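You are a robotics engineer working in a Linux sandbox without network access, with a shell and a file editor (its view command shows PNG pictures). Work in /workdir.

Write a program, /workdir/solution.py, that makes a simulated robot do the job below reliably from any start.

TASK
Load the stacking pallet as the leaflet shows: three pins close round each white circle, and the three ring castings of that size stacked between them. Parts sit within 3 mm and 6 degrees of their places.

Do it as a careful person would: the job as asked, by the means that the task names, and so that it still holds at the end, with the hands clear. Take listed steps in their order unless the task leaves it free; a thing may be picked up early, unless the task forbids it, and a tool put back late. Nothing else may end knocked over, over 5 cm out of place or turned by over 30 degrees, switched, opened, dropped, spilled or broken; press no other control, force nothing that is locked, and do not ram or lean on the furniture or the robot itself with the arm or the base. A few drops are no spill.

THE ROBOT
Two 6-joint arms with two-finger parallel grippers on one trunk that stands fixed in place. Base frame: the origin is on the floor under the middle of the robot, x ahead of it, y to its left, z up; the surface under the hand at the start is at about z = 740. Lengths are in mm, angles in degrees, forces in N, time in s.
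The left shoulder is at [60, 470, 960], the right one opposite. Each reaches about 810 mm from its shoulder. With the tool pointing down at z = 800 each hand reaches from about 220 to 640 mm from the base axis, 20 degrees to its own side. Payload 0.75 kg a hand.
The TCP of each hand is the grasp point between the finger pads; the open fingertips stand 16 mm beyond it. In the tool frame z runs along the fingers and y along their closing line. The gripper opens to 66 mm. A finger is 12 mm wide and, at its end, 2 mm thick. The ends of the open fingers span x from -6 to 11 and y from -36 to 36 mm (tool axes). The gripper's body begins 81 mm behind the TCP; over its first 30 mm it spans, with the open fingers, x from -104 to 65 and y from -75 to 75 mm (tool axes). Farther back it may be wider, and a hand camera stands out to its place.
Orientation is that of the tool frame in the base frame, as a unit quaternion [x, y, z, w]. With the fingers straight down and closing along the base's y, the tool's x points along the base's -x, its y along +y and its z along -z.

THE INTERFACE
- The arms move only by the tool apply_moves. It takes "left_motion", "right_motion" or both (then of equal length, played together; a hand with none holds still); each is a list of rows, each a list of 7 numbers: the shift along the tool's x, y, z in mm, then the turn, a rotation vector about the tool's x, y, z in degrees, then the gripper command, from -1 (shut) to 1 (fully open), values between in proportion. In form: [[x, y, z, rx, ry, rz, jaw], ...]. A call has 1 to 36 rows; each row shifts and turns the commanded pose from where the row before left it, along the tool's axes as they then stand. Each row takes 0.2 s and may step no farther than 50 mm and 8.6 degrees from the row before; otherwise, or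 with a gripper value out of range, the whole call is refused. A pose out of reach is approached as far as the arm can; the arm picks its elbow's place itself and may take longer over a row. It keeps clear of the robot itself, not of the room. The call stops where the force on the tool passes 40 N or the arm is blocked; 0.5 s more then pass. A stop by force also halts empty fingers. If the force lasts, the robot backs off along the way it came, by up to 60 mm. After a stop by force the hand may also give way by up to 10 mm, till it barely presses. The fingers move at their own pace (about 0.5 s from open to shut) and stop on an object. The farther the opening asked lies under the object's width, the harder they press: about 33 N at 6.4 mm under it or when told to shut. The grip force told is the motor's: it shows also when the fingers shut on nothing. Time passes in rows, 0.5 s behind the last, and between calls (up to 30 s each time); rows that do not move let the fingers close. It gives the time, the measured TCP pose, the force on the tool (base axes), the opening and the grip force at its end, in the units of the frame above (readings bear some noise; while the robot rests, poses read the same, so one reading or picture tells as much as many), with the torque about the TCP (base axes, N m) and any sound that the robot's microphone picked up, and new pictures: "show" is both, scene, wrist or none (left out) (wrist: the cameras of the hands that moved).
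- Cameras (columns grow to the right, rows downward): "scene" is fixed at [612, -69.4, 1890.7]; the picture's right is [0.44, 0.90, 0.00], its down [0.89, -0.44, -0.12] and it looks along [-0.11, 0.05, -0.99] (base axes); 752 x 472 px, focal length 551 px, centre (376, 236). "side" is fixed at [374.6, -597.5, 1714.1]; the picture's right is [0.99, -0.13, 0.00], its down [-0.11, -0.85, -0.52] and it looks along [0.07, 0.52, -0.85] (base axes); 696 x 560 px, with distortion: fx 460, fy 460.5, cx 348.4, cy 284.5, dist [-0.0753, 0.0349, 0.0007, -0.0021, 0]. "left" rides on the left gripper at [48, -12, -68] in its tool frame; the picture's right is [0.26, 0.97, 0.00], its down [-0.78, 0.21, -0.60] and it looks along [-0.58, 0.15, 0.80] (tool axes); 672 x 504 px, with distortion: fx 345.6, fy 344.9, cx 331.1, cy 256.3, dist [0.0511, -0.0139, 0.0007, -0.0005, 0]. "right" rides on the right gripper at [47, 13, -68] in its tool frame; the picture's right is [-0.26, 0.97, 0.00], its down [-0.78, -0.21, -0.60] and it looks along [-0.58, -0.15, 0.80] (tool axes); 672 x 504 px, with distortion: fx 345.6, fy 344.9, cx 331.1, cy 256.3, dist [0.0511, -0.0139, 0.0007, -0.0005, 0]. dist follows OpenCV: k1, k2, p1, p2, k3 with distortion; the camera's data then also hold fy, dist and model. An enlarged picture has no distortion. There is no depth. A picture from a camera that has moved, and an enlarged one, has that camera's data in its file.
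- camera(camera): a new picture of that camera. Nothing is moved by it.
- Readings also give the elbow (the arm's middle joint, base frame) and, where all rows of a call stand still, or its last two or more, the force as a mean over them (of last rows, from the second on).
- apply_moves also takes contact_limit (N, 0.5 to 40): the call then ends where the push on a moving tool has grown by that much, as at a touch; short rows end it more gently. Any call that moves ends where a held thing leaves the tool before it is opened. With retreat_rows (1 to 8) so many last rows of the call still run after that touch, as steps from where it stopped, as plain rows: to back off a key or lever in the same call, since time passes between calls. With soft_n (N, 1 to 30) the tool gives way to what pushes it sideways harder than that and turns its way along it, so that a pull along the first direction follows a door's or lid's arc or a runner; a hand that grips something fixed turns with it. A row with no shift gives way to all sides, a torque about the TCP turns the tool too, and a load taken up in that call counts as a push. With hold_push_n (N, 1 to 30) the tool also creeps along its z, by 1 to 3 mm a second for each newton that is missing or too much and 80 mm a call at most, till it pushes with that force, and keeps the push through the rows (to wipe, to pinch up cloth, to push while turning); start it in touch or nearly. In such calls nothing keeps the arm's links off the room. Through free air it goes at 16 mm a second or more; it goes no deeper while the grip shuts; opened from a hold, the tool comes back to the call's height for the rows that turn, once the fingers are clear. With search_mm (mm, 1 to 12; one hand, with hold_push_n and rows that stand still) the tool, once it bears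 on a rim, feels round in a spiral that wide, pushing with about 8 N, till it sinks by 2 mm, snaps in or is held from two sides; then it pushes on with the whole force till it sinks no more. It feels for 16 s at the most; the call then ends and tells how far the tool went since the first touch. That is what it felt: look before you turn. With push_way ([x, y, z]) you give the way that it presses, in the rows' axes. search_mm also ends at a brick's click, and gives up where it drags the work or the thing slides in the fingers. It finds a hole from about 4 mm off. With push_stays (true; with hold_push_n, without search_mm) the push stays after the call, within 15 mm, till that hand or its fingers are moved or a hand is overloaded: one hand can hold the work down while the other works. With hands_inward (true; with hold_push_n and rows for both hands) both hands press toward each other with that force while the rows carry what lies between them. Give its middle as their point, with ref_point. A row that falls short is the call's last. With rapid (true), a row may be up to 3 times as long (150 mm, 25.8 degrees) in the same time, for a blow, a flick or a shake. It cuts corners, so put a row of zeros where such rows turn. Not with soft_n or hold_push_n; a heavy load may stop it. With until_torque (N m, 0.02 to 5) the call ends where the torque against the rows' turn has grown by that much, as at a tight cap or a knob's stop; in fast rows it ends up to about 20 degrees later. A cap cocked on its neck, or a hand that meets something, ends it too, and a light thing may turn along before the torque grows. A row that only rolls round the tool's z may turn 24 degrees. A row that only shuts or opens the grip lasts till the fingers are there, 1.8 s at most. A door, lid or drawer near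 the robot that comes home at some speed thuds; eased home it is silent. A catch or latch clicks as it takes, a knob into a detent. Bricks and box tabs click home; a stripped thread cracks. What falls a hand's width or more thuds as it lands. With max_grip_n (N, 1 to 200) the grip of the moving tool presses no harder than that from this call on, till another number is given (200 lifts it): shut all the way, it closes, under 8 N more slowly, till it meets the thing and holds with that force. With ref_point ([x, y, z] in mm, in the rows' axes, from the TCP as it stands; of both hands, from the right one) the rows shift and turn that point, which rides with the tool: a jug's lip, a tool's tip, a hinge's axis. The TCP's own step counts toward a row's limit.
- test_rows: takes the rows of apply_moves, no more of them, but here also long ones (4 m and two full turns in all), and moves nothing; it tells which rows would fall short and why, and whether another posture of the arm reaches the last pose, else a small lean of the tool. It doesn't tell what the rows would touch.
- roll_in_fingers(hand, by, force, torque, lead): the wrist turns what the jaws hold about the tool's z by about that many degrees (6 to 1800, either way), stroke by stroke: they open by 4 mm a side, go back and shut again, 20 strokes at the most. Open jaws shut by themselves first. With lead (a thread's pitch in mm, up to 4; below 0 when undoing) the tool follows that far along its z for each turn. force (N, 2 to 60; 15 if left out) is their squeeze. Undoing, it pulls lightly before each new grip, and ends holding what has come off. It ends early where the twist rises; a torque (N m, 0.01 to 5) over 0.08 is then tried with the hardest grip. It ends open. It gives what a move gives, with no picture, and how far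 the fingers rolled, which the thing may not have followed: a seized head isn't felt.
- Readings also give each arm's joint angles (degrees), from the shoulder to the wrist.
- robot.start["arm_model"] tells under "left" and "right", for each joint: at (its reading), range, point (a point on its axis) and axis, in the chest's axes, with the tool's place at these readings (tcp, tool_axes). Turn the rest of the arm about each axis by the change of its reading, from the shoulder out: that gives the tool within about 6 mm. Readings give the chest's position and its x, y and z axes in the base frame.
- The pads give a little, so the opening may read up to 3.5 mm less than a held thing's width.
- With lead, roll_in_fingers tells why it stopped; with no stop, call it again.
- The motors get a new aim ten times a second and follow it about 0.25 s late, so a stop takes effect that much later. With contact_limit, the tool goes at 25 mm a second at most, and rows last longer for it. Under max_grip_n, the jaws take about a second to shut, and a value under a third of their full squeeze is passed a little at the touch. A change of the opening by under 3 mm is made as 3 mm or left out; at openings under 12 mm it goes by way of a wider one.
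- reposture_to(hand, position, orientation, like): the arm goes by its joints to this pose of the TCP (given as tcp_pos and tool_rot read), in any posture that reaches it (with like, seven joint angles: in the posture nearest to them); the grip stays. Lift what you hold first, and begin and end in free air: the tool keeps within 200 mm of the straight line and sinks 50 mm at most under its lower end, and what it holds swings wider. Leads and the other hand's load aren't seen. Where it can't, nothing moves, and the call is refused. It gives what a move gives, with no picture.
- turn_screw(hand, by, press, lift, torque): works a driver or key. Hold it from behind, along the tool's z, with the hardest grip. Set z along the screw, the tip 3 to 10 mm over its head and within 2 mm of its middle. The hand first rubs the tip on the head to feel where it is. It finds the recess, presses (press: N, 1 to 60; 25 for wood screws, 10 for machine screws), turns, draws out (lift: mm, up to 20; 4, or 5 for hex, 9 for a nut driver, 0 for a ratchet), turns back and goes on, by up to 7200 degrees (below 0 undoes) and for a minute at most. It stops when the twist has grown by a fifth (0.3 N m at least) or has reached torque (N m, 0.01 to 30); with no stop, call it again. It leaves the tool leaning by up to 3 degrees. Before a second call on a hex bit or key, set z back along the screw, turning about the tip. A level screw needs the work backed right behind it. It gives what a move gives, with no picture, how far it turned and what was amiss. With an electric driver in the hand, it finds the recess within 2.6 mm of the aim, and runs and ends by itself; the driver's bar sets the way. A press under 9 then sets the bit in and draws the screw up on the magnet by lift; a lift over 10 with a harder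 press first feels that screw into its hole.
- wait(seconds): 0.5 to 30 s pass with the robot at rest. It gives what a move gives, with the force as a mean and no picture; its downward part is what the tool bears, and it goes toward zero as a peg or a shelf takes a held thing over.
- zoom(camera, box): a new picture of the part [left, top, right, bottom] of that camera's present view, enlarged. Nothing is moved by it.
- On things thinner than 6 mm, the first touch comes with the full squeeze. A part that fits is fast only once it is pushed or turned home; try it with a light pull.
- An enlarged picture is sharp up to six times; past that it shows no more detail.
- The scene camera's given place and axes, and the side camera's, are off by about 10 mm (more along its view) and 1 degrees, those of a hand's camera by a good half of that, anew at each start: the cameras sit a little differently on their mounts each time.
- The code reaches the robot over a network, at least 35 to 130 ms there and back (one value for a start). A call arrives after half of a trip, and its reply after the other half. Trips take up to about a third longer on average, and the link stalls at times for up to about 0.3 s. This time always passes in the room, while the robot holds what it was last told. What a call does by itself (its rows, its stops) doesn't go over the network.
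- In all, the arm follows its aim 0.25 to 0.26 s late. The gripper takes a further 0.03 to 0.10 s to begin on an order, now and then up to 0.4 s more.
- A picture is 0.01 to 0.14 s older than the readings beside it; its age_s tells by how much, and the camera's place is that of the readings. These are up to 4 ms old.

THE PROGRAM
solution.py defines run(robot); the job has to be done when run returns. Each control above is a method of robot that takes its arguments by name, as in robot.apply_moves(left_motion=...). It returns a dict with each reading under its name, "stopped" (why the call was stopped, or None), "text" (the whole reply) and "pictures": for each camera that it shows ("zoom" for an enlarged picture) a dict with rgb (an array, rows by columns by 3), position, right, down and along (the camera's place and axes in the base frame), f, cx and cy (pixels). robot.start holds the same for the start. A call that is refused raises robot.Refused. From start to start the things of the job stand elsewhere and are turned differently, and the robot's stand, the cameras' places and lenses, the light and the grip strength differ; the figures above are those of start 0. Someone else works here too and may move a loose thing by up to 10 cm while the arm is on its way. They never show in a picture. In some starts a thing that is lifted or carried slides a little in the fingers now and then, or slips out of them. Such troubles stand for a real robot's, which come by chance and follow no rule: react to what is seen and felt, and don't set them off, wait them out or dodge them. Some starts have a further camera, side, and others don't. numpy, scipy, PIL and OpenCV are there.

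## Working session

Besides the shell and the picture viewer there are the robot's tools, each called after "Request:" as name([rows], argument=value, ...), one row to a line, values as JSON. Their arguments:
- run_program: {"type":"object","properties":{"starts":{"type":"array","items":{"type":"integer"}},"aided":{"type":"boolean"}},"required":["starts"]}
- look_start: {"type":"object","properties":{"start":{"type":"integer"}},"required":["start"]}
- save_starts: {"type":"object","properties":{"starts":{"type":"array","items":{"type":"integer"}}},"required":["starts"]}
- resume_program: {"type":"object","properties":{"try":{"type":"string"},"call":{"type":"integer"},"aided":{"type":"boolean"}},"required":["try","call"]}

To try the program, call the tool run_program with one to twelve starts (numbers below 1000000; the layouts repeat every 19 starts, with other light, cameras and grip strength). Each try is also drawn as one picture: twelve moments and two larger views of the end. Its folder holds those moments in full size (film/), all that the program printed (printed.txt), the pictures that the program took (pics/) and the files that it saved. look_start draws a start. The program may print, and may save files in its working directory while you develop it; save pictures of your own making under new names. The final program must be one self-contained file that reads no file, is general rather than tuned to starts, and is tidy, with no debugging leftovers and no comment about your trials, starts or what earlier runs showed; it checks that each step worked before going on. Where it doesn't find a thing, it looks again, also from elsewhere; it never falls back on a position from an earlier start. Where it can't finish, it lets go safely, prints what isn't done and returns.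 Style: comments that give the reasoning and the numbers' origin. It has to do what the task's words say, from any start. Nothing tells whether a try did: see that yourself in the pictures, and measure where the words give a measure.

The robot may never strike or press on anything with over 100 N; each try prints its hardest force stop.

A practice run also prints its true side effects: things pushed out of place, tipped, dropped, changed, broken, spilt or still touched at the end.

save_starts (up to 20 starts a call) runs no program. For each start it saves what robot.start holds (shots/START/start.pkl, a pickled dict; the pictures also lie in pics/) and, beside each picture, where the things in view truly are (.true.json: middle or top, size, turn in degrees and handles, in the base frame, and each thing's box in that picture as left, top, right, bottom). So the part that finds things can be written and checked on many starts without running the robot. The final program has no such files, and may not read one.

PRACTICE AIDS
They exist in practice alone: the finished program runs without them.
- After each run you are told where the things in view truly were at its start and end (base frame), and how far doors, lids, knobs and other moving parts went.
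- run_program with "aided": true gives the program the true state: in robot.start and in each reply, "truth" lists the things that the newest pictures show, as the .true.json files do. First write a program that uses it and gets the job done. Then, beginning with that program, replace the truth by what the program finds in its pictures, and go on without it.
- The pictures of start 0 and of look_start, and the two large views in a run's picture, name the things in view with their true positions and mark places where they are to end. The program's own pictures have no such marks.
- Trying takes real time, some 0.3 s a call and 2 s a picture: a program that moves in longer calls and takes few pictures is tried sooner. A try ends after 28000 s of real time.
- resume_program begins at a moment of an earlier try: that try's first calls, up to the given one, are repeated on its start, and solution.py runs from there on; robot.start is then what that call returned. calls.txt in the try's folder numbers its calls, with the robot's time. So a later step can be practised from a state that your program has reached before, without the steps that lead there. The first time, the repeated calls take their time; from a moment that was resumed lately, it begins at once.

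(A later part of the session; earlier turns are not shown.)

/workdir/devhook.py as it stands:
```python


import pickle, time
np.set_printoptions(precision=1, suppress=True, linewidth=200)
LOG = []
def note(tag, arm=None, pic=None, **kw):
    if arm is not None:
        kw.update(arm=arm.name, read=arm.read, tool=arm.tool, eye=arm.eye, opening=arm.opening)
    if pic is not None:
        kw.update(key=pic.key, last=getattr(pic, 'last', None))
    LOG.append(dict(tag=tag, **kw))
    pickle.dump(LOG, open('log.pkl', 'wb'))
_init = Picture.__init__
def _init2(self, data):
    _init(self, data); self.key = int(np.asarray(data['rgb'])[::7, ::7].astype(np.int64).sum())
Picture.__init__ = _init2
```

```bash
cd /workdir && ls && wc -l vis.py arm.py plan.py job.py devhook.py && cat vis.py
```

```text
arm.py
arm0.py
dev.py
devhook.py
exp.py
exp_drop.py
exp_old.py
job.py
layouts.pkl
mk.sh
o1.txt
o2.txt
old
pics
plan.py
runs
shots
solution.py
start0
t1.py
t10.py
t11.py
t12.py
t13.py
t14.py
t15.py
t16.py
t2.py
t3.py
t4.py
t5.py
t6.py
t7.py
t8.py
t9.py
v
vis.py
  768 vis.py
  312 arm.py
  153 plan.py
  541 job.py
   16 devhook.py
 1790 total
import copy
from collections import namedtuple
from functools import lru_cache

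import cv2
import numpy as np
from scipy.spatial import ConvexHull
from scipy.spatial.transform import Rotation

# ----------------------------------------------------------------------------
# Geometry. Lengths are mm, poses are 4 x 4 matrices.
# ----------------------------------------------------------------------------

X, Y, Z = np.eye(3)


def rot(vector):
    return cv2.Rodrigues(np.asarray(vector, float))[0]


def rotvec(matrix):
    return Rotation.from_matrix(matrix).as_rotvec()


def pose(R, p):
    T = np.eye(4)
    T[:3, :3], T[:3, 3] = R, p
    return T


def shift(p):
    return pose(np.eye(3), p)


def flat_pose(x, y, z, yaw=0.0):
    return pose(rot(Z * yaw), [x, y, z])


def twist(x):
    return pose(rot(x[:3]), x[3:])


def inv(T):
    return pose(T[:3, :3].T, -T[:3, :3].T @ T[:3, 3])


def apply(T, points):
    return np.asarray(points, float) @ T[:3, :3].T + T[:3, 3]


def norm(v):
    return np.linalg.norm(v, axis=-1)


def wrap(angle):
    return (angle + np.pi) % (2 * np.pi) - np.pi


def turn_onto(a, b):
    """The smallest rotation that takes unit vector a to unit vector b."""
    axis = np.cross(a, b)
    return rot(axis / max(norm(axis), 1e-12) * np.arctan2(norm(axis), a @ b))


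def difference(A, B):
    """The small turn and shift, in A's frame, that lead from pose A to pose B."""
    D = inv(A) @ B
    return np.r_[rotvec(D[:3, :3]), D[:3, 3]]


def adjoint(T):
    """Carries a small turn and shift from the frame T into the frame that T is given in."""
    R, p = T[:3, :3], T[:3, 3]
    return np.block([[R, np.zeros((3, 3))], [np.cross(p, R.T).T, R]])


def spread(degrees, mm):
    """A pose's covariance from its standard errors, one for all axes or one for each."""
    return np.diag(np.r_[np.radians(degrees) * np.ones(3), mm * np.ones(3)] ** 2)


def carried(T, covariance):
    return adjoint(T) @ covariance @ adjoint(T).T


def hull_of(points):
    return points[ConvexHull(points).vertices]


def around(radius, degrees):
    a = np.radians(np.asarray(degrees, float))
    return np.stack([radius * np.cos(a), radius * np.sin(a), 0 * a], -1)


# ----------------------------------------------------------------------------
# The parts' shapes, measured in enlarged pictures. Every part's frame has its
# origin in the middle of its top face, with z up.
# ----------------------------------------------------------------------------

TABLE_Z = 740.0

RING_R = (42.0, 36.0, 30.0)  # large, medium, small: circles 1, 2, 3
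BORE_R = (27.9, 22.9, 17.9)
RING_H, TOP_CHAMFER, FOOT_CHAMFER = 16.0, 1.05, 1.35

# Pallet: y runs from circle 3 to circle 1. Six holes lie round each circle; the
# three close ones take the pins and leave a ring 1.2 mm of play.
PALLET_H = 24.0
PALLET_BOX = np.array([[-76.0, -174.3], [76.0, 186.2]])
CIRCLES = np.array([[0.0, 118.0, 0.0], [0.0, 0.0, 0.0], [0.0, -109.0, 0.0]])
PIN_HOLES = np.array([c + around(r + 8.2, [0, 120, -120]) for c, r in zip(CIRCLES, RING_R)])
SPARE_HOLES = np.array([c + around(r + 17.2, [180, 60, -60]) for c, r in zip(CIRCLES, RING_R)])
HOLES = np.concatenate([PIN_HOLES.reshape(-1, 3), SPARE_HOLES.reshape(-1, 3)])
HOLE_R = 6.15  # outer edge of the chamfer
LINE_WIDTH = 2.5  # the white circle; its outer edge is the ring's

# The leaflet is A3 and leans back on a stand.
LEAFLET_HALF, LEAFLET_SLOPE = 212.0, np.radians(60)

# The block that holds the pins in a 3 x 3 grid.
BLOCK_HALF, BLOCK_H = 62.0, 22.0
BLOCK_BOX = np.outer([-1, 1], [BLOCK_HALF] * 2)
BLOCK_HOLES = np.array([[x, y, 0.0] for x in (-44, 0, 44) for y in (-44, 0, 44)])

PIN_R, PIN_LENGTH, PIN_ABOVE = 7.0, 71.0, 55.0  # PIN_ABOVE: what stands out of a hole
PIN_TOP_R, PIN_CONE, SPIGOT_R, SPIGOT_LENGTH = 3.85, 8.0, 5.0, PIN_LENGTH - PIN_ABOVE
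PINS_TOP_Z = TABLE_Z + PALLET_H + PIN_ABOVE

# Three straight edges that outline a finger for the hand's camera: tool frame,
# with y counted from the gripping face.
FINGER_EDGES = np.array([[[8.82, 1.81, 16], [16.15, 17.26, -20]],
                         [[-0.97, 0.0, 16], [8.82, 0.0, 16]],
                         [[-13.82, 3.44, -20], [-0.97, 0.0, 16]]])


# ----------------------------------------------------------------------------
# Pictures, and laying a part's outline over one.
# ----------------------------------------------------------------------------

class Picture:
    def __init__(self, data):
        rgb = cv2.GaussianBlur(np.asarray(data["rgb"], np.float32), (0, 0), 0.7)
        self.rgb = rgb
        # Logarithms and ratios, so that shade and exposure matter little.
        self.light = np.log(rgb.mean(2) + 10)
        self.green = np.log(rgb[..., 1] + 10) - np.log(rgb[..., 0] + 10)
        self.blue = np.log(rgb[..., 2] + 10) - self.light
        self.size = np.array(self.light.shape[::-1])
        self.f = np.array([data["f"], data.get("fy", data["f"])], float)
        self.c = np.array([data["cx"], data["cy"]], float) - 0.5
        self.dist = np.array(data.get("dist", np.zeros(5)), float)
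        axes = np.column_stack([data["right"], data["down"], data["along"]])
        self.pose = pose(Rotation.from_matrix(axes).as_matrix(), data["position"])
        self.free = np.ones(self.light.shape, np.uint8)  # 0 where something is known to be in the way

    def copy(self):
        twin = copy.copy(self)
        twin.free = self.free.copy()
        return twin

    def project(self, points):
        depth = np.maximum(points[..., 2], 1e-3)
        x, y = np.clip(points[..., 0] / depth, -3, 3), np.clip(points[..., 1] / depth, -3, 3)
        k1, k2, p1, p2 = self.dist[:4]
        r2 = np.minimum(x * x + y * y, 2.0)
        k = 1 + k1 * r2 + k2 * r2 * r2
        u = x * k + 2 * p1 * x * y + p2 * (r2 + 2 * x * x)
        v = y * k + 2 * p2 * x * y + p1 * (r2 + 2 * y * y)
        return np.where(points[..., 2:] > 1, np.stack([u, v], -1) * self.f + self.c, -999.0)

    def rays(self, pixels):
        K = np.array([[self.f[0], 0, self.c[0]], [0, self.f[1], self.c[1]], [0, 0, 1]])
        xy = cv2.undistortPoints(np.asarray(pixels, float).reshape(-1, 1, 2), K, self.dist)[:, 0]
        rays = np.column_stack([xy, np.ones(len(xy))])
        return rays / norm(rays)[:, None]

    def visible(self, pixels, margin=3):
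        inside = np.all((pixels >= margin) & (pixels <= self.size - 1 - margin), axis=-1)
        at = np.clip(np.round(pixels), 0, self.size - 1).astype(int)
        return inside & (self.free[at[..., 1], at[..., 0]] > 0)

    def hide(self, points, grow=4):
        """Rule out what the hull of these points (camera frame) covers."""
        points = points[points[:, 2] > 5]
        if len(points) > 2:
            hull = cv2.convexHull(np.round(self.project(points)).astype(np.int32))
            cv2.fillConvexPoly(self.free, hull, 0)
            cv2.polylines(self.free, [hull], True, 0, 2 * grow)

    def sample(self, image, pixels):
        pixels = pixels.astype(np.float32)
        return cv2.remap(image, pixels[..., 0], pixels[..., 1], cv2.INTER_LINEAR, borderMode=cv2.BORDER_REPLICATE)

    def plan_view(self, T, xs, ys):
        """The pixels that show a grid on the plane z = 0 of the frame T (to camera), and which are seen."""
        grid = np.stack([*np.meshgrid(xs, ys, indexing="ij"), np.zeros((len(xs), len(ys)))], -1)
        pixels = self.project(apply(T, grid))
        return pixels, self.visible(pixels, 1)


# An outline is three arrays: points, the direction out of the part at each, and the direction along the edge.

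def circle_outline(centre, radius, n):
    degrees = (np.arange(n) + 0.5) * 360 / n
    return np.asarray(centre) + around(radius, degrees), around(1, degrees), around(1, degrees + 90)


def line_outline(a, b, out, n):
    a, b = np.asarray(a, float), np.asarray(b, float)
    points = a + np.outer((np.arange(n) + 1) / (n + 1), b - a)
    return points, np.tile(np.asarray(out, float), (n, 1)), np.tile((b - a) / norm(b - a), (n, 1))


def corners_of(box):
    (x0, y0), (x1, y1) = box
    return np.array([[x0, y0, 0], [x1, y0, 0], [x1, y1, 0], [x0, y1, 0]], float)


def slab_outline(box, height, eye_point):
    """A slab's edges against the mat as seen from this point: the foot of a side that shows, else its top."""
    lines, corners = [], corners_of(box)
    for a, b in zip(corners, np.roll(corners, -1, 0)):
        along = (b - a) / norm(b - a)
        out = np.cross(along, Z)
        down = Z * height * ((eye_point - a) @ out > 0)
        lines.append(line_outline(a + 5 * along - down, b - 5 * along - down, out, int(norm(b - a) / 4)))  # the corners are cut off
    return join(lines)


def join(parts):
    return [np.concatenate(x) for x in zip(*parts)]


def select(outline, keep):
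    return [x[keep] for x in outline]


def outline_pixels(pic, T, outline):
    """Where the outline lies in the picture, its outward normals there, and the pixels per mm across it."""
    points, out, along = outline
    uv = pic.project(apply(T, points))
    t = pic.project(apply(T, points + 0.1 * along)) - uv
    normals = np.stack([t[:, 1], -t[:, 0]], 1) / np.maximum(norm(t), 1e-9)[:, None]
    per_mm = np.sum((pic.project(apply(T, points + 0.1 * out)) - uv) * normals, 1) * 10
    return uv, normals * np.where(per_mm < 0, -1, 1)[:, None], np.abs(per_mm)


def search_across(pic, T, outline, reach, response, least, weight=1.0):
    """Look up to `reach` pixels to both sides of each point for the peak of response(read, per_mm).

    read(image, d) gives the image d pixels outward of every place looked at.
    Returns the points, the pixels found, the normals and weights (0: nothing found).
    """
    uv, normals, per_mm = outline_pixels(pic, T, outline)
    if len(uv) == 0:
        return outline[0], uv, normals, np.zeros(0)
    offsets = np.arange(-reach, reach + 0.1, 0.5)

    def read(image, d):
        return pic.sample(image, uv[:, None] + normals[:, None] * (offsets + d)[..., None])

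    values = response(read, per_mm[:, None])
    values = values * pic.visible(uv[:, None] + normals[:, None] * offsets[:, None])
    k = np.clip(values.argmax(1), 1, len(offsets) - 2)
    a, b, c = (values[np.arange(len(k)), k + j] for j in (-1, 0, 1))
    at = offsets[k] + 0.5 * np.clip(0.5 * (a - c) / np.minimum(a - 2 * b + c, -1e-9), -0.5, 0.5)
    found = (b >= np.maximum(a, c)) & (b > least) & (a != 0) & (c != 0) & pic.visible(uv)
    return outline[0], uv + normals * at[:, None], normals, found * weight


def rise(image):
    """The response to an edge where the image is higher outside the part."""
    return lambda read, per_mm: read(image, 1.0) - read(image, -1.0)


def any_edge(pic):
    """The response to an edge of either sign, in brightness or in colour."""
    def response(read, per_mm):
        steps = [weight * rise(image)(read, per_mm) for image, weight in ((pic.light, 1), (pic.green, 1.5), (pic.blue, 1.5))]
        return np.sqrt(np.sum(np.square(steps), 0))
    return response


def grey_edge(pic):
    """The response to an edge with the green mat or a buff board outside of it and grey metal inside."""
    return lambda read, per_mm: np.maximum(rise(pic.green)(read, per_mm), -1.5 * rise(pic.blue)(read, per_mm))


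def solve_pose(pic, T, matches, prior, doubt, scale, rounds=4):
    """The pose (part to camera) that lays points on their pixels, held toward `prior`.

    doubt: covariance of the prior (three angles, three lengths, in the part's frame).
    Misses beyond `scale` pixels count little. Returns the pose, each point's miss and the pose's covariance.
    """
    points, found, normals, weight = matches
    stiffness = np.linalg.inv(doubt)

    def misses(U):
        return np.sum((pic.project(apply(U, points)) - found) * normals, 1)

    for _ in range(rounds):
        r = misses(T)
        J = np.column_stack([(misses(T @ twist(s)) - r) / s.sum() for s in np.diag([1e-4] * 3 + [1e-2] * 3)])
        w = weight / (1 + (r / scale) ** 2) ** 2
        covariance = np.linalg.inv(J.T @ (J * w[:, None]) + stiffness)
        T = T @ twist(-covariance @ (J.T @ (w * r) + stiffness @ difference(prior, T)))
    return T, misses(T), covariance


def likeliest(pic, T, outline, moves, response, full):
    """Of the poses T @ move, the one that lays most of the outline on edges; `full` is a clear edge's response."""
    normals, per_mm = outline_pixels(pic, T, outline)[1:]
    poses = T @ moves
    uv = pic.project(outline[0] @ poses[:, :3, :3].transpose(0, 2, 1) + poses[:, None, :3, 3])
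    values = response(lambda image, d: pic.sample(image, uv + 2 * d * normals), per_mm)
    return poses[np.argmax(np.sum(np.clip(values, 0, full) * pic.visible(uv), 1))]


Fit = namedtuple("Fit", "pose hits share covariance")


def fit_outline(pic, T, search, prior, doubt, reaches):
    """Search and solve in turns with a shrinking reach; count the points in sight that end on an edge."""
    for reach in reaches:
        matches = search(T, reach)
        T, r, covariance = solve_pose(pic, T, matches, prior, doubt, reach / 3)
    pic.last = (T, matches, r)  # DEV
    hits = int(np.sum((matches[3] > 0) & (np.abs(r) < 1.2)))
    return Fit(T, hits, hits / max(pic.visible(pic.project(apply(T, matches[0]))).sum(), 1), covariance)


# ----------------------------------------------------------------------------
# The fingers
# ----------------------------------------------------------------------------

def finger_outline(opening):
    lines = []
    for side in (1, -1):
        for edge, out, n in zip(FINGER_EDGES, (Y + Z, -Y, -Y), (16, 6, 16)):
            a, b = (edge + Y * opening / 2) * [1, side, 1]
            lines.append(line_outline(a, b, out * [1, side, 1], n))
    return join(lines)


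def find_fingers(pic, opening, given):
    """Where the tool truly is for the hand's camera, from the black fingers' outline."""
    outline = finger_outline(opening)
    normals = outline_pixels(pic, given, outline)[1]
    # The mount is off by some 4 mm, and by more along the view: search four times as far.
    grid = np.stack(np.meshgrid(np.arange(-16, 16.1), np.arange(-16, 16.1), np.arange(-26, 26.1, 2)), -1).reshape(-1, 3)
    uv = pic.project(apply(given, outline[0])[None] + grid[:, None])
    step = pic.sample(pic.light, uv + 4 * normals) - pic.sample(pic.light, uv - 4 * normals)
    score = np.clip(step, -0.2, 0.5).sum(1)
    T = shift(grid[score >= score.max() - 0.5].mean(0)) @ given
    gray = np.exp(pic.light)
    return fit_outline(pic, T, lambda T, reach: search_across(pic, T, outline, reach, rise(gray), 8.0),
                       given, carried(inv(given), spread(0.7, 10.0)), (12, 6, 3))


def finger_shape(opening, side, heights=(16, -20, -45)):
< truncated lines 405-550 >
...The middle of the foot of the leaflet's stand, with x away from the robot; None if it isn't seen."""
    step = 4.0
    xs, ys = np.arange(560, 1000, step), np.arange(-500, 500, step)
    pixels, seen = pic.plan_view(inv(camera) @ shift(Z * TABLE_Z), xs, ys)
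    pale = pic.sample(pic.rgb.min(2), pixels) * seen
    white = cv2.morphologyEx((pale > 0.75 * np.percentile(pale, 99)).astype(np.uint8), cv2.MORPH_CLOSE, np.ones((3, 3), np.uint8))
    white = cv2.morphologyEx(white, cv2.MORPH_OPEN, np.ones((2, 2), np.uint8))
    for contour in sorted(cv2.findContours(white, cv2.RETR_EXTERNAL, cv2.CHAIN_APPROX_NONE)[0], key=cv2.contourArea)[-1:]:
        corners = cv2.approxPolyDP(cv2.convexHull(contour), 3, True)[:, 0, ::-1] * step + [xs[0], ys[0]]
        sides = [(a, b) for a, b in zip(corners, np.roll(corners, 1, 0)) if abs(b[1] - a[1]) > 300]
        for a, b in sorted(sides, key=lambda side: side[0][0] + side[1][0])[:1]:
            return flat_pose(*(a + b) / 2, TABLE_Z, -np.arctan((b[0] - a[0]) / (b[1] - a[1])))
    return None


def find_block(pic, camera, centre, reach, pallet):
    """The block's rough pose within `reach` of centre, as a wooden square with mat round it; and how well it fits."""
    step, z = 2.0, TABLE_Z + BLOCK_H / 2
    xs, ys = (np.arange(c - reach - 90, c + reach + 90, step) for c in centre[:2])
    pixels, seen = pic.plan_view(inv(camera) @ shift(Z * z), xs, ys)
    grid = np.stack([*np.meshgrid(xs, ys, indexing="ij"), np.full(seen.shape, z)], -1)
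    seen = seen & (box_gap(apply(inv(pallet), grid)[..., :2], PALLET_BOX) > 8)
    other = mat_map(pic, pixels, seen)
    # The robot and its plate aren't green either, but they are darker than the mat.
    light = pic.sample(pic.light, pixels)
    if np.any(other < 0):
        other[(other > 0) & (light < np.median(light[other < 0]) - 0.25)] = 0
    yaws = np.radians(np.arange(-45, 45, 2.0))
    stamps = []
    for yaw in yaws:
        d = np.abs(stamp_grid(116, step) @ rot(Z * yaw)[:2, :2]).max(-1) - BLOCK_HALF
        stamps.append(np.where(d < 0, np.where(d > -20, 1.0, 0.3), -1.0 * (d < 18)))
    score, i, j, n = best_placing(other, stamps)
    return flat_pose(xs[i], ys[j], TABLE_Z + BLOCK_H, yaws[n]), score / np.abs(stamps[n]).sum()


def box_gap(xy, box):
    return norm(np.maximum(np.maximum(box[0] - xy, xy - box[1]), 0))


def fit_block(pic, T, prior, doubt, reaches):
    def search(T, reach):
        return search_across(pic, T, slab_outline(BLOCK_BOX, BLOCK_H, inv(T)[:3, 3]), reach, rise(pic.green), 0.06)

    return fit_outline(pic, T, search, prior, doubt, reaches)


OUTER, BORE, RIM = range(3)


def ring_outline(size, eye_point, n=60):
    """A ring's edges as seen from this point (above it) of its frame, and their kinds.

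    OUTER and BORE edges lie against what is behind the ring. A RIM parts the top's chamfer from the darker wall below it.
    """
    parts = []
    for radius, sign, kind, count in ((RING_R[size], 1, OUTER, n), (BORE_R[size], -1, BORE, n * 2 // 3)):
        radial, _, along = circle_outline([0, 0, 0], 1.0, count)
        # The wall's corners from the top down; the edge is the corner that reaches farthest out in the view.
        radii = radius - sign * np.array([TOP_CHAMFER, 0, 0, FOOT_CHAMFER])
        heights = np.array([0, -TOP_CHAMFER, FOOT_CHAMFER - RING_H, -RING_H])
        reach = sign * (radii - (radial @ eye_point)[:, None]) / np.maximum(eye_point[2] - heights, 1)
        corner = reach.argmax(1)
        points = radial * radii[corner, None] + np.outer(heights[corner], Z)
        # Out of the metal, square to the line of sight.
        out = np.cross(along, points - eye_point)
        out *= (np.sign(np.sum(out * (points - radial * (radius - 6 * sign) + Z * RING_H / 2), 1)) / norm(out))[:, None]
        # An edge of the bore counts only where the line of sight passes the bore's other end too.
        sight = points - eye_point
        other_end = eye_point + sight * ((heights[np.where(corner > 1, 1, 2)] - eye_point[2]) / sight[:, 2])[:, None]
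        parts.append(select([points, out, along, np.full(count, kind)], (norm(other_end[:, :2]) < radius - 1) | (sign > 0)))
        wall_shows = sign * (radial @ eye_point - radius) > 0.1 * eye_point[2]
        parts.append(select([radial * radius - Z * TOP_CHAMFER, np.tile(Z, (count, 1)), along, np.full(count, RIM)], wall_shows))
    *outline, kinds = join(parts)
    return outline, kinds


def ring_edge(pic, kinds, behind):
    """The response to a grey casting's edges. behind: "mat" (greener), "lighter" (or greener), or "anything"."""
    def response(read, per_mm):
        light, green = rise(pic.light)(read, per_mm), rise(pic.green)(read, per_mm)
        against = green if behind == "mat" else np.maximum(light if behind == "lighter" else abs(light), 1.5 * green)
        return np.where((kinds == RIM).reshape(np.shape(per_mm)), light, against)
    return response


def fit_ring(pic, T, size, prior, doubt, reaches, behind="mat"):
    """Refine a ring's pose (to camera)."""
    def search(T, reach):
        outline, kinds = ring_outline(size, inv(T)[:3, 3])
        # Where the ring stands on something, its shadow blurs the bore's foot.
        keep = (kinds != BORE) | (outline[0][:, 2] > -RING_H / 2) | (behind == "lighter")
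        return search_across(pic, T, select(outline, keep), reach, ring_edge(pic, kinds[keep], behind), 0.04)

    return fit_outline(pic, T, search, prior, doubt, reaches)


def find_held_ring(pic, eye, size, hold):
    """The pose (to camera) of the ring in the fingers. It may have slid, swung or tipped about the pads."""
    prior = eye @ inv(hold)
    pads = shift(apply(hold, GRIP_POINT))
    # Sliding along the pads and swinging about the vertical both move it along the fingers' heading.
    moves = np.array([pads @ shift([x, 0, z]) @ twist(np.radians([droop, pitch, 0, 0, 0, 0])) @ inv(pads)
                      for x in np.arange(-9, 9.1, 1.5) for z in np.arange(-7.5, 3.1, 1.5)
                      for droop in (-8, -4, 0, 4, 8) for pitch in (-5, 0, 5)])
    outline, kinds = ring_outline(size, inv(prior)[:3, 3])
    doubt = carried(pads, spread(np.array([4, 4, 0.1]), np.array([5, 1.5, 3])))
    fits = [fit_ring(pic, T, size, prior, doubt, (12, 6, 3, 2), "lighter")
            for T in (prior, likeliest(pic, prior, outline, moves, ring_edge(pic, kinds, "lighter"), 0.3))]
    return max(fits, key=lambda fit: fit.hits)


def ring_candidates(pic, camera, xs, ys, size):
    """Places where a ring of this size may lie, the likeliest first."""
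    step, radius, bore = xs[1] - xs[0], RING_R[size], BORE_R[size]
    pixels, seen = pic.plan_view(inv(camera) @ shift(Z * (TABLE_Z + RING_H / 2)), xs, ys)
    d = norm(stamp_grid(radius + 18, step))
    zones = [np.abs(d - (radius + bore) / 2) < 5, d < bore - 7, np.abs(d - radius - 11) < 5]
    stamp = sum(zone * share / zone.sum() for zone, share in zip(zones, (0.5, -0.25, -0.25)))
    score = cv2.filter2D(mat_map(pic, pixels, seen), -1, stamp.astype(np.float32), borderType=cv2.BORDER_CONSTANT)
    peak = np.argwhere((score >= cv2.dilate(score, np.ones((15, 15), np.uint8))) & (score > 0.3))
    found = []
    for i, j in sorted(peak.tolist(), key=lambda ij: -score[ij[0], ij[1]]):
        if all(np.hypot(xs[i] - T[0, 3], ys[j] - T[1, 3]) > 20 for T in found):
            found.append(flat_pose(xs[i], ys[j], TABLE_Z + RING_H))
    return found


def find_rings(pic, camera):
    """All rings that lie on the mat in a far view, as (size, middle of the top face)."""
    xs, ys = np.arange(200, 950, 2.0), np.arange(-750, 750, 2.0)
    fits = []
    for size in range(3):
        for guess in ring_candidates(pic, camera, xs, ys, size):
            prior = inv(camera) @ guess
            fit = fit_ring(pic, prior, size, prior, spread(0.05, np.array([5, 5, 1])), (3, 2, 1.5))
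            if fit.share > 0.7 and fit.hits > 45:
                fits.append((fit.share, size, (camera @ fit.pose)[:3, 3]))
    rings = []
    for _, size, p in sorted(fits, key=lambda fit: -fit[0]):
        if all(norm(p - q) > 40 for _, q in rings):
            rings.append((size, p))
    return rings


# ----------------------------------------------------------------------------
# Pins
# ----------------------------------------------------------------------------

def pin_outline(eye_point, spigot=True):
    """A pin's silhouette and top face as seen from this point of its frame; without the spigot if that is in a hole."""
    bearing, distance = np.degrees(np.arctan2(eye_point[1], eye_point[0])), norm(eye_point[:2])
    stretches = [(0, PIN_TOP_R, -PIN_CONE, PIN_R, 5), (-PIN_CONE, PIN_R, -PIN_ABOVE, PIN_R, 20)]
    # Rims: height, radius, and the bearings from the camera's that show.
    top = np.arange(-60, 61, 20)
    rims = [(0, PIN_TOP_R, np.r_[top, top + 180] if eye_point[2] > 0.2 * distance else top),
            (-PIN_ABOVE, PIN_R, np.array([-80, -65, -50, 50, 65, 80]) + 180 * (eye_point[2] < -PIN_ABOVE))]
    if spigot:
        stretches.append((-PIN_ABOVE - 3, SPIGOT_R, -PIN_LENGTH, SPIGOT_R, 6))
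        rims.append((-PIN_LENGTH, SPIGOT_R, np.arange(-60, 61, 15) + 180 * (eye_point[2] < -PIN_LENGTH)))
    parts = []
    for z0, r0, z1, r1, n in stretches:
        cosine = (r0 + (r1 - r0) * (eye_point[2] - z0) / (z1 - z0)) / distance
        if abs(cosine) < 1:
            for out in around(1, bearing + np.degrees(np.arccos(cosine)) * np.array([1, -1])):
                parts.append(line_outline(out * r0 + Z * z0, out * r1 + Z * z1, out, n))
    for z, radius, degrees in rims:
        parts.append((around(radius, bearing + degrees) + Z * z, around(1, bearing + degrees), around(1, bearing + degrees + 90)))
    return join(parts)


def fit_pin(pic, T, prior, doubt, reaches, spigot=True, edge=any_edge):
    """Refine a pin's pose (to camera). Upright, it mirrors what is round it, so its edges may be of any sign."""
    def search(T, reach):
        return search_across(pic, T, pin_outline(inv(T)[:3, 3], spigot), reach, edge(pic), 0.025)

    return fit_outline(pic, T, search, prior, doubt, reaches)


def leaning(heading, lean):
    """A turn that leans z toward this heading and keeps y level."""
    return pose(rot(Z * heading) @ rot(Y * lean), 0)


def search_pin(pic, prior, degrees, mm, lying, count=1500):
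    """Find a pin whose pose is known only to these standard errors (about its middle), by trying poses drawn from them."""
    middle, doubt = shift(-Z * PIN_LENGTH / 2), spread(np.array(degrees), np.array(mm))
    outline, edge = pin_outline(inv(prior)[:3, 3], lying), grey_edge if lying else any_edge
    fits = []
    for steps in np.random.default_rng(0).normal(0, np.diag(doubt) ** 0.5, (4, count, 6)):
        moves = np.tile(np.eye(4), (count, 1, 1))
        moves[:, :3, :3], moves[:, :3, 3] = Rotation.from_rotvec(steps[:, :3]).as_matrix(), steps[:, 3:]
        T = likeliest(pic, prior, outline, middle @ moves @ inv(middle), edge(pic), 0.15)
        fits.append(fit_pin(pic, T, prior, carried(middle, doubt), (8, 4, 2.5), lying, edge))
    return max(fits, key=lambda fit: fit.hits)


def bar_candidates(pic, camera, xs, ys, z):
    """Where two straight edges run a pin's width apart at about this height: (point, heading), the clearest first."""
    pixels, seen = pic.plan_view(inv(camera) @ shift(Z * z), xs, ys)
    slopes = np.array([np.gradient(cv2.GaussianBlur(pic.sample(image, pixels), (0, 0), 1.5)) for image in (pic.green, -1.5 * pic.blue)])
    headings, scores = np.radians(np.arange(0, 180, 4)), []
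    for heading in headings:
        u, v = np.moveaxis(stamp_grid(24, 1.0) @ rot(Z * heading)[:2, :2], -1, 0)
        across = np.cos(heading) * slopes[:, 1] - np.sin(heading) * slopes[:, 0]
        sides = []
        for side in (1, -1):
            # As in grey_edge; a clear edge rises by 0.02 a millimetre.
            edge = np.clip((side * across).max(0) / 0.02, 0, 1) * seen
            stamp = (abs(u) < 21) * np.maximum(1.2 - abs(v - side * (PIN_R - 1)), 0)
            sides.append(cv2.filter2D(edge.astype(np.float32), -1, (stamp / stamp.sum()).astype(np.float32)))
        scores.append(np.minimum(*sides))
    score = np.max(scores, 0)
    found = []
    while len(found) < 10 and score.max() > 0.65:
        i, j = np.unravel_index(score.argmax(), score.shape)
        found.append((np.array([xs[i], ys[j], z]), headings[np.argmax([s[i, j] for s in scores])]))
        score[np.hypot(xs[:, None] - xs[i], ys - ys[j]) < 25] = 0
    return found


def find_lying_pins(pic, camera, centre, floor):
    """Fits (base frame) of the pins that lie round this point in a far view. floor(point): the height of what is under it."""
    fits = []
    for point, heading in bar_candidates(pic, camera, *(np.arange(c - 170, c + 170) for c in centre[:2]), TABLE_Z + 19):
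        sight = point - camera[:3, 3]
        point = point + sight * (floor(point) + PIN_R - point[2]) / sight[2]
        # Either way round. One end may rest on an edge, but that shows only from near by.
        priors = [shift(point) @ leaning(heading, lean) @ shift(Z * PIN_LENGTH / 2) for lean in (np.pi / 2, -np.pi / 2)]
        fit = max((search_pin(pic, inv(camera) @ T, [2, 2, 0.1], [2, 1.5, 7], True, 400) for T in priors), key=lambda fit: fit.hits)
        print("  lying", point, fit.hits, round(fit.share, 2))  # DEV
        if fit.share > 0.62 and fit.hits > 35:
            fits.append(fit._replace(pose=camera @ fit.pose))
    return fits


GRIP_POINT = np.array([4.0, 0.0, 11.0])  # the middle of the pads (tool frame)


def in_middle_plane(held):
    """A pin's pose (tool frame) as the closed fingers make it: in their middle plane."""
    axis = held[:3, 2] * [1, 0, 1] / norm(held[::2, 2])
    return pose(np.column_stack([np.cross(Y, axis), Y, axis]), held[:3, 3] * [1, 0, 1])


def find_held_pin(pic, eye, hold):
    """The pose (to camera) of the pin in the fingers. It may have turned about the pads, or slid along its axis."""
    # Only the finger on the camera's side can be in front of the pin. Its top, which tells a slide from a turn, shows between them.
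    pic = pic.copy()
    pic.free[:] = 1
    hide_fingers(pic, eye, 2 * PIN_R + 1, [np.sign(inv(eye)[1, 3])])
    held = in_middle_plane(inv(hold))
    depth = apply(inv(held), GRIP_POINT)[2]
    pads = shift(Z * depth)
    moves = np.array([pads @ pose(rot(Y * turn), 0) @ shift(Z * slid) @ inv(pads)
                      for turn in np.radians(np.arange(-20, 20.1)) for slid in np.arange(depth + 2, 6, 0.75)])
    prior = eye @ held
    outline = pin_outline(inv(prior)[:3, 3])
    ends = select(outline, (outline[0][:, 2] < -45) | (outline[0][:, 2] > -PIN_CONE))
    doubt = carried(pads, spread(np.array([1.0, 4, 0.1]), np.array([0.7, 0.4, 1.5])))
    same, moved = (fit_pin(pic, T, T, doubt, (5, 3, 2.5)) for T in (prior, likeliest(pic, prior, ends, moves, any_edge(pic), 0.15)))
    find_held_pin.both = same, moved, pic  # DEV
    return moved if moved.hits > same.hits + 5 else same
```

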